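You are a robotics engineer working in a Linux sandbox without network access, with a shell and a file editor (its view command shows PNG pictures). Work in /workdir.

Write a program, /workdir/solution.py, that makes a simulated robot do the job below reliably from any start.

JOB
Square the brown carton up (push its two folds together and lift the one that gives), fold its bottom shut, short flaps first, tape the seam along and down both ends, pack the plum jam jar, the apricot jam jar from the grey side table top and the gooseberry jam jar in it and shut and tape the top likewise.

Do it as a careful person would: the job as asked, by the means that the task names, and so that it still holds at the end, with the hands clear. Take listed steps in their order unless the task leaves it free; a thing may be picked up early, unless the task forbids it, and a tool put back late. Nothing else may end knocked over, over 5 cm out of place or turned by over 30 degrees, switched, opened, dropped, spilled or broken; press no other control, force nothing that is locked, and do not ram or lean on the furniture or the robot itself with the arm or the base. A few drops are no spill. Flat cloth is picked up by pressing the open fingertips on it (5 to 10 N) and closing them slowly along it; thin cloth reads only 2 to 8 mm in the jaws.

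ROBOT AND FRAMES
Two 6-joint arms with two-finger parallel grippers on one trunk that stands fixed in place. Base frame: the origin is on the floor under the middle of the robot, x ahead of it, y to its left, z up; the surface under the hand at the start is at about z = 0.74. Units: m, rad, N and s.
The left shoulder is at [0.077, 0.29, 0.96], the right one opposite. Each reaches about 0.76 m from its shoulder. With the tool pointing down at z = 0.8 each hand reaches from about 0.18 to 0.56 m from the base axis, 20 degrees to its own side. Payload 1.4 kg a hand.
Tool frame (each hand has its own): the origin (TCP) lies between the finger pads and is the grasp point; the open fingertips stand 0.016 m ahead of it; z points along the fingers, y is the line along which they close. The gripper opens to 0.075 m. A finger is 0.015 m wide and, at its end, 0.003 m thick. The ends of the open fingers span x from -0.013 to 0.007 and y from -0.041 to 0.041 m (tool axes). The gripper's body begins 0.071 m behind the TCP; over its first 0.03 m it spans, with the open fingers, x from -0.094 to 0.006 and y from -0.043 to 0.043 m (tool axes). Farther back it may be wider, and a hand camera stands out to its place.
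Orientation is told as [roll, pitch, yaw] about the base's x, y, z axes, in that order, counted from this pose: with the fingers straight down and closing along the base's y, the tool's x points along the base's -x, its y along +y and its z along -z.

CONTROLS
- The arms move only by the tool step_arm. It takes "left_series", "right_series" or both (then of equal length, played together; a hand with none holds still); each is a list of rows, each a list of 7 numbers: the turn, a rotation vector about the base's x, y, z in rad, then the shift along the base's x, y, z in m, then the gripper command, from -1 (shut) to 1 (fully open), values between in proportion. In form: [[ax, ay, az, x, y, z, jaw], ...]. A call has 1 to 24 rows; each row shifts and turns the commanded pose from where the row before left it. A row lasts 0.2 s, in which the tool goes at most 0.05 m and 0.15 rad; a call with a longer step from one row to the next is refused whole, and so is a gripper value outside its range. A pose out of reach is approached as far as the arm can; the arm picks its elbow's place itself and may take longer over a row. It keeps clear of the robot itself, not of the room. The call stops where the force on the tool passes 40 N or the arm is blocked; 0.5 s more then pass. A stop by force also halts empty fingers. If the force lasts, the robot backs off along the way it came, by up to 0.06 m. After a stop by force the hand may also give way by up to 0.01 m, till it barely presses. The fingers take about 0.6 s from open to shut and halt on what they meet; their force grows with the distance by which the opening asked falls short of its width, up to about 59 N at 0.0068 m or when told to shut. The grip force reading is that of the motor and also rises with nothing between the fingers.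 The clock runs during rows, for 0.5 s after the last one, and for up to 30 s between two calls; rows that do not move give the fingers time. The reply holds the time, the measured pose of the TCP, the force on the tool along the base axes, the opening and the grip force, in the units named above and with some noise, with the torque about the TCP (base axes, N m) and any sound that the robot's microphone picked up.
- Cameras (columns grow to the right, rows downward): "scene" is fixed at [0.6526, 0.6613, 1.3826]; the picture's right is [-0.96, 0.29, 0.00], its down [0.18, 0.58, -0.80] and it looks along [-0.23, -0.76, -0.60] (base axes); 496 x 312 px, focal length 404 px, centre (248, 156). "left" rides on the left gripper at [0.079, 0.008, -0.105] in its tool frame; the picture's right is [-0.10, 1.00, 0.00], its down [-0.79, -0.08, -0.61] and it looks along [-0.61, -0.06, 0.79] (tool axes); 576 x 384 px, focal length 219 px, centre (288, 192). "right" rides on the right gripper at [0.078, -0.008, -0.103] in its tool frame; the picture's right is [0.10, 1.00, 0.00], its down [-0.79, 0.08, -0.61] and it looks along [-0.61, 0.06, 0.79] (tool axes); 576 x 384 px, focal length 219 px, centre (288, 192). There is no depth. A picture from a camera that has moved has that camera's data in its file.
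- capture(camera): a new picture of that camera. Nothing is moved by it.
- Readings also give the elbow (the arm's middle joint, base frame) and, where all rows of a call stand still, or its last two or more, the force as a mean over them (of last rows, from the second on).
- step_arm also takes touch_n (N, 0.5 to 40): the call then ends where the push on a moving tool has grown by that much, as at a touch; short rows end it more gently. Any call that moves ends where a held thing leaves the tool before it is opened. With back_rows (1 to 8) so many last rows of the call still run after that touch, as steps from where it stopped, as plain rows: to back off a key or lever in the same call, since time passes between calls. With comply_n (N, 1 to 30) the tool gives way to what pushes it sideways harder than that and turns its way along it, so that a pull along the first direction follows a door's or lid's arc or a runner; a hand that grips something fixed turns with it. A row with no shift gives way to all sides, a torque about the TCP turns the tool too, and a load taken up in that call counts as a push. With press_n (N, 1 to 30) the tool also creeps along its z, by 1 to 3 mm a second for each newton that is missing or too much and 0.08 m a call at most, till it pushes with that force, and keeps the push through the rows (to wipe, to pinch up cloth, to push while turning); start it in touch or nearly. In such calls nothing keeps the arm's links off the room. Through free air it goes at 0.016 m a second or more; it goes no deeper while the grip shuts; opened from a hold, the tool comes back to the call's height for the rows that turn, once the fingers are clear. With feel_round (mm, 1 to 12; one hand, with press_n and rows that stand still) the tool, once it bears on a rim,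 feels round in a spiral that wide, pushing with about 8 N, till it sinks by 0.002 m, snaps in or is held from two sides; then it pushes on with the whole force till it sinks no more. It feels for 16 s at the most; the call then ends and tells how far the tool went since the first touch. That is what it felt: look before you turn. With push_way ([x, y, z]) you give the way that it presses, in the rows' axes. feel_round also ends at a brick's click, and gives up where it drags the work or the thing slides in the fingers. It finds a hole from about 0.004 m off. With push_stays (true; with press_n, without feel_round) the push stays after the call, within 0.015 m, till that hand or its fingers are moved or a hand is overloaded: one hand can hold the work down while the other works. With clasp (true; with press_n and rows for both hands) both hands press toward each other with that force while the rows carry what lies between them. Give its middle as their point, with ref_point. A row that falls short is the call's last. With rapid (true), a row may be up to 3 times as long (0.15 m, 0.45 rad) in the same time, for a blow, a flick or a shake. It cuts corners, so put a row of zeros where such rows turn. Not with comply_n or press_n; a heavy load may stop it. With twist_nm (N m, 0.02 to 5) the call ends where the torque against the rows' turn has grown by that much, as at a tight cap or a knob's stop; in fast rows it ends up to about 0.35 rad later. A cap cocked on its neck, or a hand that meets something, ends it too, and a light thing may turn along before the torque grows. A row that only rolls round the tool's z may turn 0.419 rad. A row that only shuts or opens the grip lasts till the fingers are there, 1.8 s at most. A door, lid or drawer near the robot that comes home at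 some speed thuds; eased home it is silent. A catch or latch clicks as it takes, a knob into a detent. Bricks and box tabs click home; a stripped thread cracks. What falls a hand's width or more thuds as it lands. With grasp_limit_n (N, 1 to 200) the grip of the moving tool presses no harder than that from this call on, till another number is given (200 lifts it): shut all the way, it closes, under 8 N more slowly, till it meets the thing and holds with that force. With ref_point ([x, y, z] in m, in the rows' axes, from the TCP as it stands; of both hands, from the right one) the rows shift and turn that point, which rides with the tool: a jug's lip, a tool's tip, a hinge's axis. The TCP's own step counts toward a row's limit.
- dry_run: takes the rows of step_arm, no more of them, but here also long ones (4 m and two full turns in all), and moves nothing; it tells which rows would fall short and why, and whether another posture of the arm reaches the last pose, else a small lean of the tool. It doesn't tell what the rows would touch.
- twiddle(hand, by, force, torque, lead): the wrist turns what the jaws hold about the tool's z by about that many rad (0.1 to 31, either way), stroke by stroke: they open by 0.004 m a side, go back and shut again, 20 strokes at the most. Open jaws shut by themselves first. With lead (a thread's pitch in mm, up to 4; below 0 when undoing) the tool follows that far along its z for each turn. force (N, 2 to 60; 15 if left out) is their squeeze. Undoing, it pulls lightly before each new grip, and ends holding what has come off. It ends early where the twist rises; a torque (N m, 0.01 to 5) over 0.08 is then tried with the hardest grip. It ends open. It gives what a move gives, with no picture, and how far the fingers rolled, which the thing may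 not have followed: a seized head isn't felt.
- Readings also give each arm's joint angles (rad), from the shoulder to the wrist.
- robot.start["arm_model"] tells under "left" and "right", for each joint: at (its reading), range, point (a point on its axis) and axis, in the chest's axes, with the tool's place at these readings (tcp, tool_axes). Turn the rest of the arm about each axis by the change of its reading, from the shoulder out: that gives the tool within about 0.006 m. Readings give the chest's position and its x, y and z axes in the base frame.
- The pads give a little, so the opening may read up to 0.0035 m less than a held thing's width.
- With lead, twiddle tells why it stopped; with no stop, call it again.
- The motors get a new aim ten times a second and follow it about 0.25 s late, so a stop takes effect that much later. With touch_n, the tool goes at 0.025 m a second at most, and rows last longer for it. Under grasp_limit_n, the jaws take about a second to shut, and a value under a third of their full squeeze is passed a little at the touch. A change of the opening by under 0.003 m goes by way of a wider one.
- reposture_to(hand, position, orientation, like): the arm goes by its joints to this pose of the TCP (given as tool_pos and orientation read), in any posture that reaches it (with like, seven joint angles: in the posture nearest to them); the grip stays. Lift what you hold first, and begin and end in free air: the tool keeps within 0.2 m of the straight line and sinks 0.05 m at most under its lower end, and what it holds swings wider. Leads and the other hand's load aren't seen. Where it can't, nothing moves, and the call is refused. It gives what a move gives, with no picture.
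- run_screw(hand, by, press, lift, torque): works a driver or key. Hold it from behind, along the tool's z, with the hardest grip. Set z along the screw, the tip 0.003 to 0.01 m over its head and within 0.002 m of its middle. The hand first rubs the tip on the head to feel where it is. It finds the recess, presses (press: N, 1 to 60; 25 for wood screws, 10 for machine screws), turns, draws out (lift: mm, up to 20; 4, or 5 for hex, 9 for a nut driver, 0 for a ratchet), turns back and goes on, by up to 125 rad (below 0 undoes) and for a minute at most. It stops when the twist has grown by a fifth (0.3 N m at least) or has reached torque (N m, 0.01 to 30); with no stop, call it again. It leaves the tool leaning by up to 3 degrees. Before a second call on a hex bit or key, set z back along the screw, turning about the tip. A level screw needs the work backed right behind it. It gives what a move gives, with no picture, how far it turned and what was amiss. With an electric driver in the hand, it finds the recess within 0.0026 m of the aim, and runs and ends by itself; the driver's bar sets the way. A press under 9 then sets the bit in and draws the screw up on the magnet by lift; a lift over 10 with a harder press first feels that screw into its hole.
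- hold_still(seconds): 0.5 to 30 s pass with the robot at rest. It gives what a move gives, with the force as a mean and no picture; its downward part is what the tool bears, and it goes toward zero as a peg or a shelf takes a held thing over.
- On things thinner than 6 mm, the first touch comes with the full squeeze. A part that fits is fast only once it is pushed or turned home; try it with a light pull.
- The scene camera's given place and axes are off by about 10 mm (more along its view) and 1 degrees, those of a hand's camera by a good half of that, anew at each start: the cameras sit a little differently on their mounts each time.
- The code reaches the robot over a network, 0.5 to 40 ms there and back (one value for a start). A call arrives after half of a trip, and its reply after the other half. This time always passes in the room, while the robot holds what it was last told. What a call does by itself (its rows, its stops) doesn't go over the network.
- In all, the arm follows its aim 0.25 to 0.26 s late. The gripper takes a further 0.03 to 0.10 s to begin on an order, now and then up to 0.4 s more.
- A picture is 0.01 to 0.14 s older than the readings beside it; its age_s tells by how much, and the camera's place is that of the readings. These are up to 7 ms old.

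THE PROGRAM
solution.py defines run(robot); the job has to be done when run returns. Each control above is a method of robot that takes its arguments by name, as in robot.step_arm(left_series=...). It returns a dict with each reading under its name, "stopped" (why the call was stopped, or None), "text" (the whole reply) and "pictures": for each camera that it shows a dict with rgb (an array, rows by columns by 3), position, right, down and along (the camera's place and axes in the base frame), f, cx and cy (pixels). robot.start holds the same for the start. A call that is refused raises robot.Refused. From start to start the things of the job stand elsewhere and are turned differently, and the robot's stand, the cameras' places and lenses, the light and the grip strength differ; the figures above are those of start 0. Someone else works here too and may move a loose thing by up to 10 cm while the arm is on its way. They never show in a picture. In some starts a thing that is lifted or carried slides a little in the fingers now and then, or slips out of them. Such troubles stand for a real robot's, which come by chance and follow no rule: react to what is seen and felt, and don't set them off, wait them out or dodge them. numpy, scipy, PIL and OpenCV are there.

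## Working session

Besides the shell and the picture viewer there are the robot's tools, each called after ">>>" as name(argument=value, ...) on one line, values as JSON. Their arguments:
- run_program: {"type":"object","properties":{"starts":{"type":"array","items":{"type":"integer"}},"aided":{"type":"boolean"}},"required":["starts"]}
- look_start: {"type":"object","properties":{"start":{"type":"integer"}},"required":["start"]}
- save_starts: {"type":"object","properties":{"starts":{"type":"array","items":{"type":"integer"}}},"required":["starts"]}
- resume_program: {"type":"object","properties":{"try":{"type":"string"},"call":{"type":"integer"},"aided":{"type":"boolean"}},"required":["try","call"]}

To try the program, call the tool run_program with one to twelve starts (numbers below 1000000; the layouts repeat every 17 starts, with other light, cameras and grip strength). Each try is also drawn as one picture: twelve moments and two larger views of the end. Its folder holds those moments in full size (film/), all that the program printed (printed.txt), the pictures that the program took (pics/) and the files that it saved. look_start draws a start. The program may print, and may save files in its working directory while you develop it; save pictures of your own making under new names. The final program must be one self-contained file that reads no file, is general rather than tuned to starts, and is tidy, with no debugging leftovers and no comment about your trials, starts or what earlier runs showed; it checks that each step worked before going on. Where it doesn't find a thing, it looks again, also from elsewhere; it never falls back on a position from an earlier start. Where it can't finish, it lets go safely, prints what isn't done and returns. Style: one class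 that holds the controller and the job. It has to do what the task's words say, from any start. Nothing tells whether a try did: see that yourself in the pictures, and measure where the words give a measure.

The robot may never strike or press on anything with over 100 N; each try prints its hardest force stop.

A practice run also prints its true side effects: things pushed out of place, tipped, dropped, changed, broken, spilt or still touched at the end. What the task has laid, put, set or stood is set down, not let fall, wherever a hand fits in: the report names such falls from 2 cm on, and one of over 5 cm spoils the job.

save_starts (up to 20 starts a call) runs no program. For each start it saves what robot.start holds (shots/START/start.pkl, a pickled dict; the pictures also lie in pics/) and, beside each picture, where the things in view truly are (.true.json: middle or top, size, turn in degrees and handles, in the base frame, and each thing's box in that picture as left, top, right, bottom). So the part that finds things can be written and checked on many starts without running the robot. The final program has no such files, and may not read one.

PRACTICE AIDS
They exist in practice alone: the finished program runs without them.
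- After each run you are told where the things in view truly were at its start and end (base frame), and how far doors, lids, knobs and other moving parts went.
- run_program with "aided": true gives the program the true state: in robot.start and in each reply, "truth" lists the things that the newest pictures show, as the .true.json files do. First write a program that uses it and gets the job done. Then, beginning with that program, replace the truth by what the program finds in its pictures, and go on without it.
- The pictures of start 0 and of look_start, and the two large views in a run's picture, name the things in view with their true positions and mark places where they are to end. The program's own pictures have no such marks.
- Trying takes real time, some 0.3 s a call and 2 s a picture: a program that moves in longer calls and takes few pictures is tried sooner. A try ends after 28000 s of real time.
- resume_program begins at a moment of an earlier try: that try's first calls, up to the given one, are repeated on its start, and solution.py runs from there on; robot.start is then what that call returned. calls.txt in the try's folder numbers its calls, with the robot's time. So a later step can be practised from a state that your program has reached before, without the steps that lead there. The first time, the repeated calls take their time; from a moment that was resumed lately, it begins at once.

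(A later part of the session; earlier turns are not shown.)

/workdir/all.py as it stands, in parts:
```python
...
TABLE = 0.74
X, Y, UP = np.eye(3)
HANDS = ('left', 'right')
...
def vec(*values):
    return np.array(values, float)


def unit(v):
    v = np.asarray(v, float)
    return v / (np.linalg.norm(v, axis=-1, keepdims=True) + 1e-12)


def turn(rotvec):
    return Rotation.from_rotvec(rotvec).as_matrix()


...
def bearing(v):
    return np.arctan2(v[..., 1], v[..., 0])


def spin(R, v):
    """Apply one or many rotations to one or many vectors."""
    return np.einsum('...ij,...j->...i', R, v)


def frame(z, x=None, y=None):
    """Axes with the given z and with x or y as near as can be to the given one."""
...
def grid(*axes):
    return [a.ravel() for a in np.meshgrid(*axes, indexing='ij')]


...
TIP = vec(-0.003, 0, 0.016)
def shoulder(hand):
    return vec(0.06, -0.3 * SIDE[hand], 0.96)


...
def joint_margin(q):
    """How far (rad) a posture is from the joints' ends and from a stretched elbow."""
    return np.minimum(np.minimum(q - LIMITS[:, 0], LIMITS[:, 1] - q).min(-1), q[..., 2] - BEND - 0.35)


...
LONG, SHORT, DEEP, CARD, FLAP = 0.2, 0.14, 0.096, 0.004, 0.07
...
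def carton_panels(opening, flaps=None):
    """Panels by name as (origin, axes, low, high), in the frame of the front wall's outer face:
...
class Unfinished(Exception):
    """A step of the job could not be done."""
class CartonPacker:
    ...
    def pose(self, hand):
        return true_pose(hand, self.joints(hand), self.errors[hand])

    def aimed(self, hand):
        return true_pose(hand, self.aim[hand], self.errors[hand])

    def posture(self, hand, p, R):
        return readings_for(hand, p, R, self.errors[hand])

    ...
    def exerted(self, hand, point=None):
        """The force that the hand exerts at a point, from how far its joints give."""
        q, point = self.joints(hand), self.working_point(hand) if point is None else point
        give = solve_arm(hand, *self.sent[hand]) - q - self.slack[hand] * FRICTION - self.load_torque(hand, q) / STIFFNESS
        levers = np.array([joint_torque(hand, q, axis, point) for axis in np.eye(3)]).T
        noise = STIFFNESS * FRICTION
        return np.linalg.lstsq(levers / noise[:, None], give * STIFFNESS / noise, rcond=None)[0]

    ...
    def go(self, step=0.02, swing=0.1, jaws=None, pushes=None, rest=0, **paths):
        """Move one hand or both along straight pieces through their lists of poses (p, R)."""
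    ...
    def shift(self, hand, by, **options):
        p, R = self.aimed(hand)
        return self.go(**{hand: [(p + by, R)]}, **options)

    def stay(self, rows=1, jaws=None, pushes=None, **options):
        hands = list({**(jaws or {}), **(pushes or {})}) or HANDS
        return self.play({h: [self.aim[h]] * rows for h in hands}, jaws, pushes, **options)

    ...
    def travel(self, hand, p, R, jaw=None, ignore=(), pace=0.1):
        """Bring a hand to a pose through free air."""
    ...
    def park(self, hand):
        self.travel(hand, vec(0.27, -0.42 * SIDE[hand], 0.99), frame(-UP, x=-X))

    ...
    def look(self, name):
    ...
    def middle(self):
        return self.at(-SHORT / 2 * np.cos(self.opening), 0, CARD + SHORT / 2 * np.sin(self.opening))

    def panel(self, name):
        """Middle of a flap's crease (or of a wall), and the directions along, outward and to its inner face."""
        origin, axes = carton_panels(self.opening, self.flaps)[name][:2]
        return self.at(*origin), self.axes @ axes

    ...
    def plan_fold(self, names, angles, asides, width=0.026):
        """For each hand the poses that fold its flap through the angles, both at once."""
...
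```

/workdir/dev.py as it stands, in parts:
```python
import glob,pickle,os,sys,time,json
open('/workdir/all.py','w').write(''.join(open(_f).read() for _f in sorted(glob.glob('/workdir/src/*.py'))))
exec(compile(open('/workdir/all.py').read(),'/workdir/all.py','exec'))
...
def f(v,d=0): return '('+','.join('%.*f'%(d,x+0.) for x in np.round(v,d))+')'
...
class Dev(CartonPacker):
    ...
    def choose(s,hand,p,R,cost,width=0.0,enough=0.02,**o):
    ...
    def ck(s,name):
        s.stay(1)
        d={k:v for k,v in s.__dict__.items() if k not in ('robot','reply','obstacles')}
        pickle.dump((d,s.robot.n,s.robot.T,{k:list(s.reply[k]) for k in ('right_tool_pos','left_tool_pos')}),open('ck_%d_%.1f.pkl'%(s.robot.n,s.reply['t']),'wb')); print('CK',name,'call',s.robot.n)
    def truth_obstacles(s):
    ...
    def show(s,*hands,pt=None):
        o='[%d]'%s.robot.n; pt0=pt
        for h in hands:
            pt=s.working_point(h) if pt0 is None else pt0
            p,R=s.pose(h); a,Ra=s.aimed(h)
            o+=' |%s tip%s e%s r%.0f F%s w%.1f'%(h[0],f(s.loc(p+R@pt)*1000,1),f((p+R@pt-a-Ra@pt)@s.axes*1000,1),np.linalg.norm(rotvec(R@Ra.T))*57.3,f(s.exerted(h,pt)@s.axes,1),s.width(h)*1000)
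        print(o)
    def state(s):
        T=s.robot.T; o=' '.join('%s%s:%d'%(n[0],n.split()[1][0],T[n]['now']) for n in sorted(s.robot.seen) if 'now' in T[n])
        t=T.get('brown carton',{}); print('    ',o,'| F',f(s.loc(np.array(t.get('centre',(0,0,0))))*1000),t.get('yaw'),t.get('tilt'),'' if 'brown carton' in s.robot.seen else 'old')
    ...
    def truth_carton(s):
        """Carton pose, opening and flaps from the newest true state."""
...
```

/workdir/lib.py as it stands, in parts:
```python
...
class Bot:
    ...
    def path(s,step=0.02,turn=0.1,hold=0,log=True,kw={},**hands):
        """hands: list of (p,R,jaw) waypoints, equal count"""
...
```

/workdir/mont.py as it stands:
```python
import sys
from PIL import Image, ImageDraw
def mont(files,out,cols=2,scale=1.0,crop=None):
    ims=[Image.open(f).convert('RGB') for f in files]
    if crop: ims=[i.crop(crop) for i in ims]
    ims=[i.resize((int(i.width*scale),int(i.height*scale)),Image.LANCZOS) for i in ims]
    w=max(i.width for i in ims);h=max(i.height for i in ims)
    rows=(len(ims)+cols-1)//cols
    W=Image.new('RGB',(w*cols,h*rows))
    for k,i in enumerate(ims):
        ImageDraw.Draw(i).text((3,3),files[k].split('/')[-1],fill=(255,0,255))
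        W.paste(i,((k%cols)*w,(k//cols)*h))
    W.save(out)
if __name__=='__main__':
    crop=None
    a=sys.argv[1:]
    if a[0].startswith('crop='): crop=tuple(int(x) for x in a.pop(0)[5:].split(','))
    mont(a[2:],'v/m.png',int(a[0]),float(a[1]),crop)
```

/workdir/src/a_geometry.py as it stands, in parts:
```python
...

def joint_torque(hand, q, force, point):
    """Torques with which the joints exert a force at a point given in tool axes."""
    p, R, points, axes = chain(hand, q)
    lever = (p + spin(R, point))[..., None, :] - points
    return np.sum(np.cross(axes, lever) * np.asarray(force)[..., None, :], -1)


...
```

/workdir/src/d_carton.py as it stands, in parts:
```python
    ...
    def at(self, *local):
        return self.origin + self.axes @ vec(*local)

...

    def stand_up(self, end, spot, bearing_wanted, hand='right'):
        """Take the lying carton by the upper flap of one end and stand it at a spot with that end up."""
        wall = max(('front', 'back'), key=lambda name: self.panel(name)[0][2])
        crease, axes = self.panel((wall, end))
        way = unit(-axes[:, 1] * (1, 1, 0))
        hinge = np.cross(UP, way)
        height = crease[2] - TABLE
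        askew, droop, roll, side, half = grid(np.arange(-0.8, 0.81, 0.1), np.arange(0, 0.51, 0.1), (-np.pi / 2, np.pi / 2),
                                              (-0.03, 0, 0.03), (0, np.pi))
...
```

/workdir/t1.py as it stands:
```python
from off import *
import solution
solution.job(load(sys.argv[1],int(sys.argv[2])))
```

>>> resume_program(try="036_start2", call=100, aided=true)

```text
start 2: the program ran to its end; ended at 273 s after 46 calls; force stops 0; side effects: none; picture: runs/038_start2/film.png
truly, at the start (base frame, m): plum jam jar middle [0.383, 0.275, 0.771], turned 109.0 degrees; brown carton inside top [0.395, 0.121, 0.813], turned -103.0 degrees; apricot jam jar middle [0.593, 0.385, 0.771], turned 123.0 degrees; gooseberry jam jar middle [0.34, 0.402, 0.771], turned 23.0 degrees; brown carton back bottom flap middle [0.323, -0.006, 0.751], turned to 0.0 degrees (shut 90.0, open 0.0); brown carton right bottom flap middle [0.32, -0.036, 0.744], turned to -0.0 degrees (shut 90.0, open 0.0); brown carton back wall middle [0.404, -0.025, 0.751], turned to 178.0 degrees (shut 90.0, open 0.0); brown carton right wall middle [0.398, -0.055, 0.744], turned to 2.0 degrees (shut 90.0, open 0.0); brown carton front bottom flap middle [0.355, 0.13, 0.742], turned to 0.0 degrees (shut 90.0, open 0.0); brown carton left bottom flap middle [0.365, 0.158, 0.748], turned to 0.0 degrees (shut 90.0, open 0.0); brown carton back top flap middle [0.486, -0.044, 0.751], turned to 0.0 degrees (shut 90.0, open 0.0); brown carton right top flap middle [0.475, -0.073, 0.744], turned to -0.0 degrees (shut 90.0, open 0.0); brown carton left wall middle [0.443, 0.14, 0.748], turned to 2.0 degrees (shut 90.0, open 0.0); brown carton front top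 flap middle [0.518, 0.092, 0.742], turned to 0.0 degrees (shut 90.0, open 0.0); brown carton left top flap middle [0.521, 0.122, 0.748], turned to 0.0 degrees (shut 90.0, open 0.0); red tape gun middle [0.439, -0.239, 0.769], turned 8.0 degrees
truly, at the end (base frame, m): brown carton middle [0.362, 0.072, 0.859], turned -101.0 degrees; plum jam jar middle [0.389, 0.307, 0.771], turned 109.0 degrees; brown carton inside top [0.433, 0.058, 0.901], turned -101.0 degrees; apricot jam jar middle [0.593, 0.385, 0.771], turned 123.0 degrees; gooseberry jam jar middle [0.34, 0.402, 0.771], turned 23.0 degrees; brown carton right bottom flap middle [0.42, -0.017, 0.923], turned to 56.3 degrees (shut 90.0, open 0.0); brown carton left bottom flap middle [0.444, 0.127, 0.925], turned to 52.5 degrees (shut 90.0, open 0.0); brown carton front bottom flap middle [0.361, 0.072, 0.943], turned to -1.5 degrees (shut 90.0, open 0.0); brown carton back bottom flap middle [0.506, 0.037, 0.943], turned to -6.2 degrees (shut 90.0, open 0.0); brown carton right wall middle [0.413, -0.046, 0.859], turned to 86.6 degrees (shut 90.0, open 0.0); brown carton left wall middle [0.451, 0.155, 0.859], turned to 86.6 degrees (shut 90.0, open 0.0); brown carton back wall middle [0.502, 0.037, 0.859], turned to 93.4 degrees (shut 90.0, open 0.0); brown carton right top flap middle [0.413, -0.046, 0.779], turned to -0.0 degrees (shut 90.0, open 0.0); brown carton left top flap middle [0.451, 0.154, 0.779], turned to 1.4 degrees (shut 90.0, open 0.0); brown carton front top flap middle [0.362, 0.072, 0.775], turned to 0.4 degrees (shut 90.0, open 0.0); brown carton back top flap middle [0.501, 0.038, 0.775], turned to 1.0 degrees (shut 90.0, open 0.0)
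truly, parts that move: brown carton back bottom flap turns from 90 (shut) to 0 (open) degrees: 0 at the start, -7.7 to 0 on the way, -6.2 at the end; brown carton right bottom flap turns from 90 (shut) to 0 (open) degrees: -0 at the start, -0 to 105 on the way, 56.3 at the end; brown carton back wall turns from 90 (shut) to 0 (open) degrees: 178 at the start, 92.8 to 178 on the way, 93.4 at the end; brown carton right wall turns from 90 (shut) to 0 (open) degrees: 2 at the start, 2 to 87.2 on the way, 86.6 at the end; brown carton front bottom flap turns from 90 (shut) to 0 (open) degrees: 0 at the start, -4.5 to 0 on the way, -1.5 at the end; brown carton left bottom flap turns from 90 (shut) to 0 (open) degrees: 0 at the start, 0 to 98 on the way, 52.5 at the end; brown carton back top flap turns from 90 (shut) to 0 (open) degrees: 0 at the start, 0 to 2.6 on the way, 1 at the end; brown carton right top flap turns from 90 (shut) to 0 (open) degrees: -0 at the start, -0 to -0 on the way, -0 at the end
 r 56 ang 10 F (0.5,-1.0,3.1) T 0.180 | r along -8 r 55 ang 7 F (-0.2,-1.7,3.6) T 0.209      bb:-3 bt:0 bw:98 fb:0 ft:1 lb:11 lt:1 lw:81 rb:12 rt:0 rw:81 | F (5,0,6) -101.0 90 
30 | l along -8 r 57 ang 17 F (0.7,-2.5,4.0) T 0.256 | r along -8 r 55 ang 16 F (-0.4,-2.7,4.2) T 0.260      bb:-3 bt:0 bw:98 fb:0 ft:0 lb:19 lw:81 rb:21 rt:0 rw:81 | F (5,0,6) -101.0 90 
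45 | l along -6 r 51 ang 27 F (0.6,-2.8,4.6) T 0.271 | r along -8 r 51 ang 31 F (0.0,-2.3,3.2) T 0.202      bb:-3 bt:0 bw:98 fb:-1 ft:0 lb:30 lw:81 rb:37 rt:0 rw:81 | F (5,0,6) -101.0 90 
60 | l along -6 r 50 ang 42 F (1.0,-4.6,4.5) T 0.322 | r along -8 r 49 ang 46 F (-0.1,-3.5,3.4) T 0.243      bb:-6 bt:1 bw:97 fb:-4 ft:0 lb:45 lw:82 rb:52 rt:0 rw:82 | F (5,0,6) -101.0 90 
75 | l along -2 r 51 ang 55 F (0.9,-5.9,3.9) T 0.364 | r along -8 r 46 ang 61 F (-0.5,-4.5,3.5) T 0.259      bb:-7 bt:2 bw:95 fb:-3 ft:0 lb:57 lw:84 rb:68 rt:0 rw:84 | F (0,0,9) -101.0 90 
90 | l along 1 r 50 ang 75 F (0.1,-5.0,2.4) T 0.273 | r along -6 r 45 ang 79 F (-0.9,-5.1,3.1) T 0.256      bb:-6 bt:2 bw:92 fb:-1 ft:0 lb:80 lw:87 rb:85 rt:0 rw:87 | F (-2,0,9) -101.0 90 
100 | l along 1 r 50 ang 90 F (-0.1,-4.0,1.6) T 0.199 | r along -6 r 45 ang 99 F (-0.3,-3.2,1.4) T 0.132      bb:-6 bt:1 bw:92 fb:-1 ft:0 lb:98 lt:1 lw:87 rb:104 rt:0 rw:87 | F (-2,0,8) -101.0 90 
CK pressed call 128
90 | l along -1 r 54 ang 80 F (-0.3,-0.9,1.1) T 0.056 | r along -9 r 54 ang 81 F (0.0,-1.0,1.0) T 0.062      bb:-6 bt:1 bw:92 fb:-1 ft:0 lb:87 lt:1 lw:87 rb:88 rt:0 rw:87 | F (-2,0,8) -101.0 90 
75 | l along -4 r 55 ang 67 F (-0.3,-0.1,0.7) T 0.019 | r along -10 r 55 ang 67 F (0.6,0.4,-0.2) T -0.023      bb:-6 bt:1 bw:93 fb:-1 ft:0 lb:73 lt:1 lw:86 rb:75 rt:0 rw:86 | F (-3,0,7) -101.0 90 
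60 | l along -6 r 57 ang 54 F (-0.1,0.3,0.2) T -0.004 | r along -8 r 56 ang 53 F (0.7,0.9,-0.6) T -0.059      bb:-6 bt:1 bw:93 fb:-1 ft:0 lb:59 lt:1 lw:86 rb:61 rt:0 rw:86 | F (-3,0,6) -101.0 90 
45 | l along -7 r 58 ang 40 F (0.1,-0.2,0.0) T 0.007 | r along -7 r 55 ang 39 F (0.2,0.7,-0.3) T -0.035      bb:-6 bt:1 bw:93 fb:-1 ft:0 lb:52 lt:1 lw:86 rb:56 rt:0 rw:86 | F (-3,0,6) -101.0 90 
30 | l along -7 r 58 ang 26 F (0.1,0.0,0.0) T -0.001 | r along -7 r 56 ang 23 F (0.0,0.2,0.0) T -0.007      bb:-6 bt:1 bw:93 fb:-1 ft:0 lb:52 lw:86 rb:56 rt:0 rw:86 | F (-3,0,6) -101.0 90 
30 | l along -7 r 58 ang 26 F (0.1,0.0,-0.1) T -0.003 | r along -7 r 56 ang 23 F (0.1,0.4,-0.2) T -0.018      bb:-6 bt:1 bw:93 fb:-1 ft:0 lb:52 lw:86 rb:56 rt:0 rw:86 | F (-3,0,6) -101.0 90
```

```bash
cd /workdir; cat > solution.py <<'E'
import sys; sys.path.insert(0,'/workdir')
from dev import *
def rep(s,names,label):
    print(label,end=' ')
    for h in names:
        p,R=s.pose(h); c,ax=s.panel(names[h][0]); c=s.panel(names[h])[0]; ax=ax*(1,-1 if names[h][1]=='bottom' else 1,1); t=(p+R@s.tips[h]-c)@ax; F=s.exerted(h,s.tips[h])@ax
        print('|',h[0],'al %.0f r %.0f a %.0f'%(t[0]*1000,np.hypot(t[1],t[2])*1000,np.degrees(np.arctan2(t[2],t[1]))),'F',f(F,1),'T %.2f'%(t[1]*F[2]-t[2]*F[1]),end=' ')
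    s.look('left'); s.state()
def job(s):
    s.truth_obstacles()
    for h in HANDS: s.shift(h,-0.06*s.aimed(h)[1][:,2]+0.02*UP,pushes={h:np.zeros(3)}) if 0 else None
    s.go(**{h:[(s.aimed(h)[0]+0.05*UP+0.03*unit((s.aimed(h)[0]-s.middle())*(1,1,0)),s.aimed(h)[1]),(s.aimed(h)[0]+0.1*UP+0.08*unit((s.aimed(h)[0]-s.middle())*(1,1,0)),s.aimed(h)[1])] for h in HANDS},step=0.008,pushes={h:np.zeros(3) for h in HANDS})
    s.look('scene'); s.truth_carton(); s.ck('short')
    names={'right':('back','bottom'),'left':('front','bottom')}
    A=[-10,0,10,20,30,45,60,75,90]
    P=s.plan_fold(names,np.radians(A),{'left':[0,0.02,0.04],'right':[0,0.02,0.04]})
    for h in HANDS: s.travel(h,P[h][0][0]+0.035*UP,P[h][0][1],jaw=0.026/0.0375-1)
    s.go(**{h:P[h][:1] for h in HANDS},step=0.007)
    for k in range(2,9):
        a=np.radians(A[k]); pushes={h:min(3.5,1.5*(k-1))*(s.panel(names[h][0])[1][:,2]*np.cos(a)-UP*np.sin(a)) for h in HANDS}
        s.go(**{h:P[h][k:k+1] for h in HANDS},step=0.004,pushes=pushes); rep(s,names,A[k])
    s.ck('pressed')
def run(robot): job(Dev(robot))
E
time python3 t1.py 038 128 | head -5 | cut -c1-200
```

```text
right 0.0 -0.75 0.0 1 0.0
left 0.4 -0.29999999999999993 0.0 1 0.04
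10 | r al -1 r 58 a 14 F (0.4,0.3,0.1) T 0.00 | l al 40 r 61 a 14 F (0.1,0.0,0.1) T 0.01 20 | r al 0 r 61 a 35 F (0.4,0.4,0.1) T -0.01 | l al 39 r 68 a 28 F (0.2,0.2,-0.3) T -0.03 30 | r al 3 r 63 a 4
real	0m1.554s
user	0m1.240s
sys	0m0.245s
```

>>> resume_program(try="038_start2", call=128, aided=true)

```text
start 2: the program ran to its end; ended at 276 s after 28 calls; force stops 0; side effects: jam carton is still touched; jam carton back bottom is still touched; jam carton front bottom is still touched; picture: runs/039_start2/film.png
truly, at the start (base frame, m): plum jam jar middle [0.383, 0.275, 0.771], turned 109.0 degrees; brown carton inside top [0.395, 0.121, 0.813], turned -103.0 degrees; apricot jam jar middle [0.593, 0.385, 0.771], turned 123.0 degrees; gooseberry jam jar middle [0.34, 0.402, 0.771], turned 23.0 degrees; brown carton back bottom flap middle [0.323, -0.006, 0.751], turned to 0.0 degrees (shut 90.0, open 0.0); brown carton right bottom flap middle [0.32, -0.036, 0.744], turned to -0.0 degrees (shut 90.0, open 0.0); brown carton back wall middle [0.404, -0.025, 0.751], turned to 178.0 degrees (shut 90.0, open 0.0); brown carton right wall middle [0.398, -0.055, 0.744], turned to 2.0 degrees (shut 90.0, open 0.0); brown carton front bottom flap middle [0.355, 0.13, 0.742], turned to 0.0 degrees (shut 90.0, open 0.0); brown carton left bottom flap middle [0.365, 0.158, 0.748], turned to 0.0 degrees (shut 90.0, open 0.0); brown carton back top flap middle [0.486, -0.044, 0.751], turned to 0.0 degrees (shut 90.0, open 0.0); brown carton right top flap middle [0.475, -0.073, 0.744], turned to -0.0 degrees (shut 90.0, open 0.0); brown carton left wall middle [0.443, 0.14, 0.748], turned to 2.0 degrees (shut 90.0, open 0.0); brown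 carton front top flap middle [0.518, 0.092, 0.742], turned to 0.0 degrees (shut 90.0, open 0.0); brown carton left top flap middle [0.521, 0.122, 0.748], turned to 0.0 degrees (shut 90.0, open 0.0); red tape gun middle [0.439, -0.239, 0.769], turned 8.0 degrees
truly, at the end (base frame, m): brown carton middle [0.391, 0.075, 0.858], turned -116.0 degrees; plum jam jar middle [0.389, 0.307, 0.771], turned 109.0 degrees; apricot jam jar middle [0.593, 0.385, 0.771], turned 123.0 degrees; gooseberry jam jar middle [0.34, 0.402, 0.771], turned 23.0 degrees; brown carton front bottom flap middle [0.388, 0.076, 0.942], turned to -4.2 degrees (shut 90.0, open 0.0); brown carton back bottom flap middle [0.52, 0.017, 0.942], turned to 2.3 degrees (shut 90.0, open 0.0); brown carton right bottom flap middle [0.424, -0.019, 0.922], turned to 56.3 degrees (shut 90.0, open 0.0); brown carton left bottom flap middle [0.489, 0.112, 0.924], turned to 52.4 degrees (shut 90.0, open 0.0); brown carton back wall middle [0.522, 0.016, 0.859], turned to 88.4 degrees (shut 90.0, open 0.0); brown carton left wall middle [0.501, 0.138, 0.858], turned to 91.6 degrees (shut 90.0, open 0.0); brown carton right wall middle [0.412, -0.046, 0.858], turned to 91.6 degrees (shut 90.0, open 0.0); brown carton front top flap middle [0.386, 0.078, 0.775], turned to -9.7 degrees (shut 90.0, open 0.0); brown carton left top flap middle [0.501, 0.137, 0.779], turned to 1.4 degrees (shut 90.0, open 0.0); brown carton back top flap middle [0.519, 0.018, 0.775], turned to 6.4 degrees (shut 90.0, open 0.0); brown carton right top flap middle [0.412, -0.046, 0.779], turned to -0.0 degrees (shut 90.0, open 0.0); carton leaflet middle [0.682, 0.099, 0.873], turned -85.0 degrees
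truly, parts that move: brown carton back bottom flap turns from 90 (shut) to 0 (open) degrees: 0 at the start, -7.7 to 4.4 on the way, 2.3 at the end; brown carton right bottom flap turns from 90 (shut) to 0 (open) degrees: -0 at the start, -0 to 105 on the way, 56.3 at the end; brown carton back wall turns from 90 (shut) to 0 (open) degrees: 178 at the start, 88.4 to 178 on the way, 88.4 at the end; brown carton right wall turns from 90 (shut) to 0 (open) degrees: 2 at the start, 2 to 91.6 on the way, 91.6 at the end; brown carton front bottom flap turns from 90 (shut) to 0 (open) degrees: 0 at the start, -4.5 to 4.8 on the way, -4.2 at the end; brown carton left bottom flap turns from 90 (shut) to 0 (open) degrees: 0 at the start, 0 to 98 on the way, 52.4 at the end; brown carton back top flap turns from 90 (shut) to 0 (open) degrees: 0 at the start, 0 to 6.4 on the way, 6.4 at the end; brown carton right top flap turns from 90 (shut) to 0 (open) degrees: -0 at the start, -0 to -0 on the way, -0 at the end
     truth 12 res 1.3 moved (-5,-11,0) (-0.2,0.0,1.8) open 86.1 rb:56 bb:-6 lb:52
CK short call 131
right 0.0 -0.75 0.0 1 0.04
left 0.5 -0.1499999999999999 0.0 1 0.02
10 | r al 45 r 55 a -1 F (0.0,0.6,2.4) T 0.13 | l al 21 r 56 a 8 F (-0.4,-0.3,1.2) T 0.07      bb:0 bt:0 bw:88 fb:2 ft:0 lb:52 lt:1 lw:91 rb:56 rt:0 rw:91 | F (11,0,11) -109.0 90 
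20 | r al 48 r 55 a 3 F (-1.4,-1.1,4.1) T 0.23 | l al 25 r 57 a 17 F (-1.0,-2.7,3.7) T 0.25      bb:4 bt:0 bw:89 fb:4 ft:0 lb:52 lt:1 lw:90 rb:56 rt:0 rw:90 | F (16,0,16) -112.0 90 
30 | r al 50 r 55 a 3 F (-1.8,-2.3,5.3) T 0.30 | l al 27 r 57 a 20 F (-1.2,-5.4,5.7) T 0.41      bb:4 bt:1 bw:89 fb:4 ft:0 lb:52 lt:1 lw:90 rb:56 rt:0 rw:90 | F (18,0,19) -113.0 90 
45 | r al 50 r 54 a 4 F (-2.5,-3.9,6.0) T 0.33 | l al 28 r 42 a 27 F (-1.2,-6.7,7.0) T 0.39      bb:4 bt:1 bw:89 fb:4 ft:0 lb:52 lt:1 lw:90 rb:56 rt:0 rw:90 | F (19,0,20) -114.0 90 
60 | r al 50 r 50 a 5 F (-2.4,-4.9,6.4) T 0.34 | l al 30 r 28 a 41 F (-0.9,-7.4,7.8) T 0.30      bb:4 bt:2 bw:89 fb:4 ft:0 lb:52 lt:1 lw:90 rb:56 rt:0 rw:90 | F (19,0,20) -114.0 90 
75 | r al 48 r 41 a 5 F (-2.2,-5.2,6.7) T 0.29 | l al 31 r 20 a 64 F (-1.1,-9.9,8.5) T 0.26    [151] STOP stopped in row 1 (left hand): the held thing left the tool; the commanded pose is now the measured one
      gaps left {'carton': -5} (0.68,0.21,1.84,0.79,1.64,-1.15)
     bb:0 bt:1 bw:91 fb:0 ft:0 lb:52 lt:1 lw:88 rb:56 rt:0 rw:88 | F (20,0,15) -111.0 90 
90 | r al 50 r 42 a -24 F (-3.2,-6.6,8.2) T 0.20 | l al 30 r 35 a 91 F (-0.9,-7.3,4.9) T 0.25      bb:2 bt:6 bw:88 fb:-4 ft:-9 lb:52 lt:1 lw:91 rb:56 rt:0 rw:91 | F (17,1,37) -116.0 90 
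CK pressed call 156
```

```bash
cd /workdir; python3 - <<'E'
p='src/d_carton.py'; s=open(p).read()
s=s[:s.index("    def stand_up(")]+'''    def carry_carton(self, name, spot, direction, hand='right'):
        """Take the carton by a long flap and stand it with that flap up, at a spot, its long side in a direction."""
        crease, axes = self.panel(name)
        along, _, inward = self.panel(name[0])[1].T
        out = np.cross(along, inward) * np.sign(np.cross(along, inward) @ axes[:, 1])
        hinge, rise = np.cross(inward, out), np.arccos(np.clip(out[2], -1, 1))
        hinge, rise = -hinge, (np.pi / 2 if rise > 0.8 else 0.0)
        askew, droop, flip, side, half = grid(np.arange(-0.9, 0.91, 0.1), np.arange(0, 0.51, 0.1) if rise else [0.0], (-1, 1),
                                              (-0.03, 0, 0.03), (0, np.pi))
        bent = turn(droop[:, None] * hinge)
        R = bent @ frame(np.tan(askew)[:, None] * hinge - out, y=flip[:, None] * inward)
        lead = spin(bent, 0.045 * out) + side[:, None] * hinge
        yaw = (direction + half - bearing(hinge) + np.pi) % (2 * np.pi) - np.pi
        height, drop = crease[2] - TABLE, DEEP + FLAP if name[1] == 'bottom' else DEEP + CARD
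        goal = vec(*spot[:2], TABLE + drop) - spin(turn(yaw[:, None] * UP) @ turn(rise * hinge), inward) * (SHORT + CARD) / 2
        places, turns = [crease + lead - 0.06 * R[:, :, 2] - 0.015 * droop[:, None] * UP, crease + lead], [R, R]
        for share, lift, moved in ((0.3, 0.035, 0), (0.6, 0.055, 0), (0.9, 0.06, 0.3), (1, 0.06, 0.65), (1, 0.05, 1), (1, 0, 1)):
            M = turn(moved * yaw[:, None] * UP) @ turn(share * (rise - droop[:, None]) * hinge)
            place = crease + moved * (goal - crease)
            place[:, 2] = TABLE + height + share * (drop - height) + (lift if rise else min(lift, 0.015))
            places.append(place + spin(M, lead))
            turns.append(M @ R)
        places, turns = np.stack(places + [places[-1] - 0.06 * turns[-1][:, :, 2]], 1), np.stack(turns + turns[-1:], 1)
        cost = 0.5 * np.abs(askew) + droop + 3 * np.abs(side) + 0.2 * np.abs(yaw)
        i = self.choose(hand, places, turns, cost, width=0.05, ignore=['carton'])
        if i is None:
            raise Unfinished('the flap to carry the carton by is out of reach')
        path = list(zip(places[i], turns[i])); print('carry',askew[i],droop[i],flip[i],side[i],yaw[i])
        self.travel(hand, *path[0], jaw=0.5)
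        self.go(**{hand: path[1:2]}, step=0.01)
        self.stay(6, jaws={hand: -1.0})
        self.go(**{hand: path[2:7]}, step=0.012, swing=0.06)
        self.go(**{hand: path[7:8]}, step=0.005)
        self.stay(5, jaws={hand: 0.5})
        self.go(**{hand: path[8:]}, step=0.01)
        M = turn(yaw[i] * UP) @ turn(rise * hinge)
        self.origin, self.axes = goal[i] + M @ (self.origin - crease), M @ self.axes
'''
s=s.replace("""        hinge, rise = np.cross(inward, out), np.arccos(np.clip(out[2], -1, 1))
        hinge, rise = -hinge, (np.pi / 2 if rise > 0.8 else 0.0)
""","""        hinge, rise = np.cross(inward, out), np.pi / 2 if out[2] < 0.7 else 0.0
""")
open(p,'w').write(s)
E
cat > src/e_flaps.py <<'E'

    # ------------------------------------------------------------ flaps

    def flap_stroke(self, name, angles, R, tip, aside, radius=0.057):
        """Places of the tool (candidates by angles) at which the edge of one pad holds a flap at each angle."""
        origin, axes = carton_panels(self.opening, {name: angles})[name][:2]
        along, out, inner = np.moveaxis(self.axes @ axes, -1, 0)
        back = np.sign(tip[:, 1:2]) * (R[:, :, 1] @ inner.T)
        lead = CARD / 2 + 0.008 * np.abs(R[:, :, 0] @ inner.T) + 0.003 * np.maximum(back, 0)
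        return self.at(*origin) + radius * out + aside[..., None] * along - lead[..., None] * inner - spin(R, tip)[:, None]

    def walls(self):
        """The short walls by the hand that is nearer, and the long walls, nearer one first."""
        short = sorted(('left', 'right'), key=lambda wall: np.linalg.norm(self.panel(wall)[0] - shoulder('left')))
        long = sorted(('front', 'back'), key=lambda wall: np.linalg.norm(self.panel(wall)[0] - shoulder('right')))
        return dict(zip(HANDS, short)), long

    def fold_short(self, end, width=0.026):
        """Fold both short flaps at once, and leave them under the two fingertips of the right hand."""
        short, long = self.walls()
        across = self.panel(long[0])[1][:, 2]
        angles = np.radians([-5, 0, 10, 20, 30, 45, 60, 75, 90, 99, 99])
        before, plans, other = dict(self.flaps), {}, None
        self.flaps.update({(wall, end): np.maximum(angles, 0) for wall in short.values()})
        for hand in ('right', 'left'):
            along, _, inward = self.panel(short[hand])[1].T
            ahead, sideways, flip = grid(np.arange(0.2, 1.05, 0.1) if hand == 'left' else [0.0], np.arange(-0.9, 0.91, 0.1), (-1, 1))
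            R = frame(np.tan(ahead)[:, None] * inward + np.tan(sideways)[:, None] * along - UP, y=flip[:, None] * (inward + 0.5 * ahead[:, None] * UP))
            tip = TIP - flip[:, None] * Y * width / 2
            aside = np.full((1, len(angles)), np.clip(0.05 * (self.opening - np.pi / 2), -0.01, 0.01))
            aside[0, -1] = (0.012 if hand == 'right' else -0.022) * (across @ along)
            p = self.flap_stroke((short[hand], end), angles, R, tip, aside)
            i = self.choose(hand, p, R[:, None], np.abs(ahead - 0.6) + 0.5 * np.abs(sideways), width, 0.006, tips=False,
                            ignore=['arm'] if other is None else [], other=other)
            if i is None:
                raise Unfinished('a short flap is out of reach')
            plans[hand], other = [(place, R[i]) for place in p[i]], self.posture(hand, p[i], R[i]); print('short',hand,ahead[i],sideways[i],flip[i])
        folded, self.flaps = self.flaps, before
        for hand in ('right', 'left'):
            self.travel(hand, plans[hand][0][0] + 0.035 * UP, plans[hand][0][1], jaw=width / 0.0375 - 1)
        self.go(**{h: plans[h][:1] for h in HANDS}, step=0.007)
        inward = {h: self.panel(short[h])[1][:, 2] for h in HANDS}
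        for first, last, force in ((1, 4, 3), (4, 6, 3.5), (6, 8, 3.5), (8, 10, 2.5), (10, 11, 1.5)):
            a = angles[last - 1]
            self.go(**{h: plans[h][first:last] for h in HANDS}, step=0.004,
                    pushes={h: force * (inward[h] * np.cos(a) - UP * np.sin(a)) for h in HANDS}); self.show(*HANDS); self.look('left'); self.state()
        self.flaps.update({(wall, end): angles[-1] for wall in short.values()})
        p, R = plans['right'][-1]
        centre = p + (self.middle() - p - R @ TIP) @ inward['right'] * inward['right'] + 0.003 * UP
        for share in (0.33, 0.67, 1):
            self.stay(2, jaws={'right': (width + share * (0.075 - width)) / 0.0375 - 1})
            self.go(right=[(p + share * (centre - p), R)], step=0.005)
        self.shift('right', -0.002 * UP, pushes={'right': -3 * UP}); self.show(*HANDS); self.look('left'); self.state()
        self.shift('left', 0.03 * UP - 0.07 * self.aimed('left')[1][:, 2], step=0.012, pushes={'left': np.zeros(3)}); self.show(*HANDS); self.look('left'); self.state()

    def fold_long(self, name, meanwhile=None):
        """Grip a long flap at its end with the left hand and turn it about its crease."""
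        crease, axes = self.panel(name)
        along, _, inward = self.panel(name[0])[1].T
        way = along * np.sign(along @ (crease - shoulder('left')))
        hinge = np.cross(UP, inward)
        angles = np.radians([0, 0, 20, 40, 55, 70, 82, 45, 45])
        tilt, flip, depth = grid(np.arange(0.7, 1.6, 0.1), (-1, 1), (0.015, 0.025))
        R = frame(np.sin(tilt)[:, None] * way - np.cos(tilt)[:, None] * UP, y=flip[:, None] * inward)
        M = turn(angles[:, None] * hinge)
        lead = 0.048 * UP + (depth[:, None] - LONG / 2) * way
        p = crease + spin(M, lead[:, None] - np.r_[0.05, [0] * 7, 0.05][:, None] * R[:, None, :, 2])
        R = M @ R[:, None]
        before = self.flaps.pop(name, 0.0)
        self.flaps[name] = np.radians(-90)
        i = self.choose('left', p[:, :5], R[:, :5], np.abs(tilt - 1.3) + 10 * np.abs(depth - 0.025)
                        + 9 * (joint_margin(self.posture('left', p, R)).min(1) < 0.03), 0.02, 0.01, ignore=['carton'])
        self.flaps[name] = before
        if i is None:
            raise Unfinished('a long flap is out of reach')
        path = list(zip(p[i], R[i])); print('long',tilt[i],flip[i],depth[i])
        self.travel('left', *path[0], jaw=-0.3)
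        self.go(left=path[1:2], step=0.008)
        self.stay(5, jaws={'left': -1.0}); self.show(*HANDS); self.look('scene'); self.state()
        self.go(left=path[2:5], swing=0.06, pushes={'left': -2.5 * UP}); self.show(*HANDS); self.look('left'); self.state()
        self.flaps[name] = angles[4]
        if meanwhile:
            meanwhile()
        self.go(left=path[5:7], swing=0.06, rest=5); self.show('left'); self.look('left'); self.state()
        self.go(left=path[7:8], swing=0.08, pushes={'left': np.zeros(3)})
        self.stay(4, jaws={'left': -0.3})
        self.go(left=path[8:], step=0.01); self.look('left'); self.state()
        self.flaps[name] = angles[-1]

    def fold_flaps(self, end):
        """Fold the short flaps, then the long ones, which keep the short ones down."""
        def let_go():
            self.shift('right', -0.09 * self.aimed('right')[1][:, 2], step=0.012, pushes={'right': np.zeros(3)})
            self.park('right')
        self.fold_short(end); self.ck('short')
        near, far = self.walls()[1]
        self.fold_long((near, end), let_go)
        self.fold_long((far, end))
E
cat > solution.py <<'E'
import sys; sys.path.insert(0,'/workdir')
from dev import *
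def job(s):
    s.truth_obstacles()
    s.carry_carton(('front','bottom'),vec(0.45,-0.02),np.radians(128)); s.park('right'); s.look('scene'); s.look('right'); s.truth_carton(); s.ck('station')
    s.fold_flaps('bottom'); s.park('left'); s.look('scene'); s.truth_carton(); s.ck('folded')
def run(robot): job(Dev(robot))
E
time python3 t1.py 036 100
```

```text
  no choice right feasible per column [38 42 42 42 42 76 88 98  0] all 0 of 228
   best (0.05,0.22,0.12,0.12,0.35,0.30,0.14,0.21,-0.08) (0.59,0.61,0.89,1.62,1.16,-1.63)Traceback (most recent call last):
  File "/workdir/t1.py", line 3, in <module>
    solution.job(load(sys.argv[1],int(sys.argv[2])))
    ~~~~~~~~~~~~^^^^^^^^^^^^^^^^^^^^^^^^^^^^^^^^^^^^
  File "/workdir/solution.py", line 5, in job
    s.carry_carton(('front','bottom'),vec(0.45,-0.02),np.radians(128)); s.park('right'); s.look('scene'); s.look('right'); s.truth_carton(); s.ck('station')
    ~~~~~~~~~~~~~~^^^^^^^^^^^^^^^^^^^^^^^^^^^^^^^^^^^^^^^^^^^^^^^^^^^^
  File "/workdir/all.py", line 793, in carry_carton
    raise Unfinished('the flap to carry the carton by is out of reach')
dev.Unfinished: the flap to carry the carton by is out of reach

real	0m0.765s
user	0m0.663s
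sys	0m0.108s
```

```bash
cd /workdir; sed -i 's/spin(bent, 0.045 \* out)/spin(bent, 0.055 * out)/; s/crease + lead - 0.06 \* R\[:, :, 2\]/crease + lead - 0.042 * R[:, :, 2]/; s/places\[-1\] - 0.06 \* turns/places[-1] - 0.04 * turns/' src/d_carton.py; time python3 t1.py 036 100 2>&1 | grep -v '^  File\|^    '
```

```text
  no choice right feasible per column [36 42 40 42 42 71 77 89 11] all 0 of 228
   best (0.02,0.15,0.03,0.03,0.29,0.25,0.10,0.17,-0.02) (0.61,0.59,0.96,1.56,1.16,-1.61)
Traceback (most recent call last):
dev.Unfinished: the flap to carry the carton by is out of reach
real	0m0.461s
user	0m0.593s
sys	0m0.065s
```

```bash
cd /workdir; python3 - <<'E'
p='src/d_carton.py'; s=open(p).read()
s=s.replace("""        places, turns = np.stack(places + [places[-1] - 0.04 * turns[-1][:, :, 2]], 1), np.stack(turns + turns[-1:], 1)
""","""        places.append(places[-1] - 0.042 * turns[-1][:, :, 2])
        turns.append(eased(hand, places[-1], turns[-1]))
        turns[0] = R if rise else eased(hand, places[0], R)
        places, turns = np.stack(places, 1), np.stack(turns, 1)
""")
open(p,'w').write(s)
p='src/a_geometry.py'; s=open(p).read()
s=s.replace("def joint_torque(","""def eased(hand, p, R, by=0.25):
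    \"\"\"Tool axes tilted away from the shoulder, which the wrist needs when the hand is high.\"\"\"
    return turn(by * unit(np.cross(p - shoulder(hand), UP))) @ R


def joint_torque(""",1)
open(p,'w').write(s)
E
time python3 t1.py 036 100 2>&1 | grep -v '^  File\|^    '
```

```text
carry -0.30000000000000016 0.0 -1 0.0 0.8924793733193468
short right 0.0 -0.40000000000000013 1
short left 0.6000000000000001 0.2999999999999997 -1
long 1.2999999999999998 1 0.025
long 1.0999999999999999 -1 0.025
real	0m1.182s
user	0m1.303s
sys	0m0.072s
```

>>> resume_program(try="036_start2", call=100, aided=true)

```text
start 2: the program ran to its end; ended at 339 s after 80 calls; force stops 0; side effects: none; picture: runs/040_start2/film.png
truly, at the start (base frame, m): plum jam jar middle [0.383, 0.275, 0.771], turned 109.0 degrees; brown carton inside top [0.395, 0.121, 0.813], turned -103.0 degrees; apricot jam jar middle [0.593, 0.385, 0.771], turned 123.0 degrees; gooseberry jam jar middle [0.34, 0.402, 0.771], turned 23.0 degrees; brown carton back bottom flap middle [0.323, -0.006, 0.751], turned to 0.0 degrees (shut 90.0, open 0.0); brown carton right bottom flap middle [0.32, -0.036, 0.744], turned to -0.0 degrees (shut 90.0, open 0.0); brown carton back wall middle [0.404, -0.025, 0.751], turned to 178.0 degrees (shut 90.0, open 0.0); brown carton right wall middle [0.398, -0.055, 0.744], turned to 2.0 degrees (shut 90.0, open 0.0); brown carton front bottom flap middle [0.355, 0.13, 0.742], turned to 0.0 degrees (shut 90.0, open 0.0); brown carton left bottom flap middle [0.365, 0.158, 0.748], turned to 0.0 degrees (shut 90.0, open 0.0); brown carton back top flap middle [0.486, -0.044, 0.751], turned to 0.0 degrees (shut 90.0, open 0.0); brown carton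 right top flap middle [0.475, -0.073, 0.744], turned to -0.0 degrees (shut 90.0, open 0.0); brown carton left wall middle [0.443, 0.14, 0.748], turned to 2.0 degrees (shut 90.0, open 0.0); brown carton front top flap middle [0.518, 0.092, 0.742], turned to 0.0 degrees (shut 90.0, open 0.0); brown carton left top flap middle [0.521, 0.122, 0.748], turned to 0.0 degrees (shut 90.0, open 0.0); red tape gun middle [0.439, -0.239, 0.769], turned 8.0 degrees
truly, at the end (base frame, m): brown carton middle [0.326, -0.049, 0.886], turned -59.0 degrees; plum jam jar middle [0.389, 0.307, 0.771], turned 109.0 degrees; apricot jam jar middle [0.593, 0.385, 0.771], turned 123.0 degrees; gooseberry jam jar middle [0.34, 0.402, 0.771], turned 23.0 degrees; brown carton right top flap middle [0.312, -0.18, 0.813], turned to 0.4 degrees (shut 90.0, open 0.0); red tape gun middle [0.439, -0.239, 0.769], turned 8.0 degrees; brown carton right wall middle [0.381, -0.14, 0.814], turned to 86.2 degrees (shut 90.0, open 0.0); brown carton front top flap middle [0.254, -0.092, 0.884], turned to 0.3 degrees (shut 90.0, open 0.0); dish cloth middle [0.07, 0.719, 0.915], its own corners [[0.038, 0.695, 0.901], [0.091, 0.643, 0.903], [0.173, 0.76, 0.901], [-0.041, 0.786, 0.901]], 39% lying open; brown carton right bottom flap middle [0.422, -0.082, 0.814], turned to 55.9 degrees (shut 90.0, open 0.0); brown carton back top flap middle [0.261, -0.098, 0.742], turned to 1.4 degrees (shut 90.0, open 0.0); brown carton left wall middle [0.278, 0.036, 0.814], turned to 86.2 degrees (shut 90.0, open 0.0); brown carton left bottom flap middle [0.348, 0.041, 0.817], turned to 58.4 degrees (shut 90.0, open 0.0); brown carton front bottom flap middle [0.398, -0.007, 0.89], turned to -4.4 degrees (shut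 90.0, open 0.0); brown carton back wall middle [0.333, -0.055, 0.743], turned to 93.8 degrees (shut 90.0, open 0.0)
truly, parts that move: brown carton back bottom flap turns from 90 (shut) to 0 (open) degrees: 0 at the start, -7 to 0.8 on the way, -2.6 at the end; brown carton right bottom flap turns from 90 (shut) to 0 (open) degrees: -0 at the start, -0 to 96.7 on the way, 55.9 at the end; brown carton back wall turns from 90 (shut) to 0 (open) degrees: 178 at the start, 87.2 to 178 on the way, 93.8 at the end; brown carton right wall turns from 90 (shut) to 0 (open) degrees: 2 at the start, 2 to 92.8 on the way, 86.2 at the end; brown carton front bottom flap turns from 90 (shut) to 0 (open) degrees: 0 at the start, -35.8 to 11.4 on the way, -4.4 at the end; brown carton left bottom flap turns from 90 (shut) to 0 (open) degrees: 0 at the start, 0 to 102.8 on the way, 58.4 at the end; brown carton back top flap turns from 90 (shut) to 0 (open) degrees: 0 at the start, 0 to 1.7 on the way, 1.4 at the end; brown carton right top flap turns from 90 (shut) to 0 (open) degrees: -0 at the start, -0 to 0.9 on the way, 0.4 at the end
-49.7,58.9) e(-0.3,-1.7,4.0) r1 F(0.0,2.8,-0.7) w25.7 |r tip(-55.1,-46.3,84.9) e(-11.0,-5.7,-5.9) r2 F(1.2,4.4,1.6) w26.1
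     bb:-4 bw:92 fb:-1 ft:0 lb:99 lt:1 lw:87 rb:92 rt:0 rw:87 | F (-14,0,15) -49.0 90 
[129] |l tip(22.8,-52.8,46.5) e(-4.9,-4.9,5.7) r2 F(0.2,2.1,-0.8) w25.9 |r tip(-55.1,-45.7,85.9) e(-10.2,-5.1,-9.2) r2 F(1.3,3.8,2.2) w26.3
     bb:-4 bw:92 fb:-1 ft:0 lb:96 lt:1 lw:87 rb:93 rt:0 rw:87 | F (-15,0,16) -49.0 90 
[138] |l tip(28.9,-48.5,47.1) e(1.2,-0.5,6.3) r1 F(-1.3,2.7,-0.9) w25.4 |r tip(-42.7,-44.5,90.1) e(-28.2,-2.9,-9.5) r5 F(3.9,3.2,1.0) w74.7
     bb:-4 bw:92 fb:-1 ft:0 lb:102 lt:1 lw:87 rb:90 rt:0 rw:87 | F (-19,0,16) -51.0 90 
[141] |l tip(66.9,-132.4,30.3) e(-1.3,1.5,0.9) r0 F(0.4,-0.6,-0.3) w26.0 |r tip(-32.6,-44.4,91.2) e(-18.2,-2.8,-8.4) r4 F(2.9,3.4,0.9) w75.0
     bb:-4 bw:92 fb:-1 ft:0 lb:59 lt:1 lw:87 rb:91 rt:0 rw:87 | F (-9,0,15) -49.0 90 
CK short call 144
long 1.2999999999999998 1 0.025
[148] |l tip(58.1,-90.7,2.5) e(-0.7,3.8,0.5) r1 F(5.9,-2.8,-0.7) w2.6 |r tip(-31.5,-44.3,91.6) e(-17.1,-2.7,-8.0) r4 F(2.8,3.8,1.2) w75.0
     bb:-4 bw:92 fb:0 ft:0 lb:59 lt:1 lw:87 rb:92 rt:0 rw:87 | F (-9,0,16) -50.0 90 
[150] |l tip(49.7,-114.4,57.0) e(-9.1,-39.7,16.9) r17 F(-2.9,7.4,-2.9) w12.1 |r tip(-35.2,-52.2,118.0) e(-20.7,-10.6,18.4) r7 F(3.0,1.7,-3.8) w74.7
     bb:-4 bw:87 fb:11 ft:0 lb:61 lw:92 rb:96 rt:0 rw:92 | F (-8,-27,36) -59.0 103 
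[155] |l tip(57.3,-46.0,51.2) e(-1.5,8.6,3.1) r2 F(1.8,1.5,-0.3) w2.7
     bb:-4 bw:95 fb:-4 ft:0 lb:58 lw:84 rb:56 rt:0 rw:84 | F (23,-33,-43) -66.0 176 
     bb:-6 bw:97 fb:-14 ft:0 lb:58 lw:82 rb:56 rt:0 rw:82 | F (57,-41,-59) -58.0 172 
long 1.0999999999999999 -1 0.025
[165] |l tip(36.6,-89.7,144.3) e(-1.9,1.7,-0.1) r0 F(2.5,-1.6,-0.4) w0.0 |r tip(-208.2,-115.5,-308.8) e(2.0,-0.8,-1.4) r0 F(-0.3,0.3,0.1) w75.0
     bb:-4 bw:96 fb:-14 ft:0 lb:58 lt:1 lw:83 rb:56 rt:0 rw:83 | F (56,-27,-39) -60.0 178 
[167] |l tip(45.0,-50.9,106.7) e(6.5,22.0,-2.2) r4 F(0.8,-0.1,-0.6) w0.0 |r tip(-208.2,-115.5,-308.8) e(2.0,-0.8,-1.4) r0 F(-0.3,0.3,0.1) w75.0
     bb:-4 bt:1 bw:95 fb:-11 ft:0 lb:58 lt:1 rb:55 rt:0 rw:84 | F (55,-27,-39) -60.0 178 
[170] |l tip(35.1,-62.2,101.0) e(-3.4,-8.2,-0.4) r2 F(0.3,3.4,-0.4) w0.0
     bb:0 bt:1 bw:91 fb:2 ft:0 lb:58 lt:1 rb:55 rt:0 rw:88 | F (45,-27,-34) -60.0 179 
     bb:-2 bw:93 fb:-4 ft:0 lb:58 lt:1 lw:86 rb:55 rt:0 rw:86 | F (51,-27,-38) -59.0 179 
     truth 10 res 1.2 moved (-70,11,29) (-48.7,74.5,-7.1) open 86.2 rb:55 lb:58 fb:-4 bb:45
CK folded call 180
```

```bash
cd /workdir; head -12 runs/040*/printed.txt; ls runs/040*/pics | grep png | tr '\n' ' '; python3 mont.py 3 0.75 runs/040*/pics/1[1-4]*.png
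```

```text
carry -0.30000000000000016 0.0 -1 0.0 0.8924793733193468
     truth 6 res 1.0 moved (-4,0,1) (-0.1,-0.1,-0.2) open 81.4 
CK station call 113
short right 0.0 -0.40000000000000013 1
short left 0.6000000000000001 0.2999999999999997 -1
[117] |l tip(69.0,-105.1,58.3) e(3.1,0.7,-2.7) r1 F(-4.2,1.9,-0.1) w26.3 |r tip(-89.2,-98.3,85.0) e(-5.0,0.4,0.3) r1 F(3.7,-0.4,-0.5) w26.4
     bb:-3 bw:97 fb:0 ft:1 lb:15 lt:1 lw:82 rb:11 rt:0 rw:82 | F (-4,0,14) -49.0 90 
[120] |l tip(48.8,-94.3,56.4) e(3.8,-0.2,-1.5) r1 F(-4.6,4.0,-0.3) w26.1 |r tip(-77.2,-93.2,86.6) e(-13.5,-5.9,-1.2) r3 F(4.4,3.5,0.9) w26.4
     bb:-3 bw:97 fb:-3 ft:1 lb:40 lt:1 lw:82 rb:25 rt:0 rw:82 | F (-4,0,15) -49.0 90 
[123] |l tip(30.7,-76.3,57.4) e(1.7,-5.7,2.0) r1 F(-3.2,5.6,-0.4) w25.9 |r tip(-57.9,-66.7,86.0) e(-10.4,-3.1,-4.2) r2 F(2.6,3.1,0.2) w26.3
     bb:-4 bw:94 fb:-3 ft:0 lb:66 lt:1 lw:85 rb:68 rt:0 rw:85 | F (-12,0,15) -49.0 90 
[126] |l tip(25.3,-49.7,58.9) e(-0.3,-1.7,4.0) r1 F(0.0,2.8,-0.7) w25.7 |r tip(-55.1,-46.3,84.9) e(-11.0,-5.7,-5.9) r2 F(1.2,4.4,1.6) w26.1
139_scene.png 141_right.png 149_left.png 152_left.png 155_left.png 158_left.png 161_left.png 171_left.png 174_left.png 181_scene.png 184_left.png 189_left.png 195_left.png 199_scene.png 202_left.png 205_left.png 210_left.png 213_scene.png 
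```

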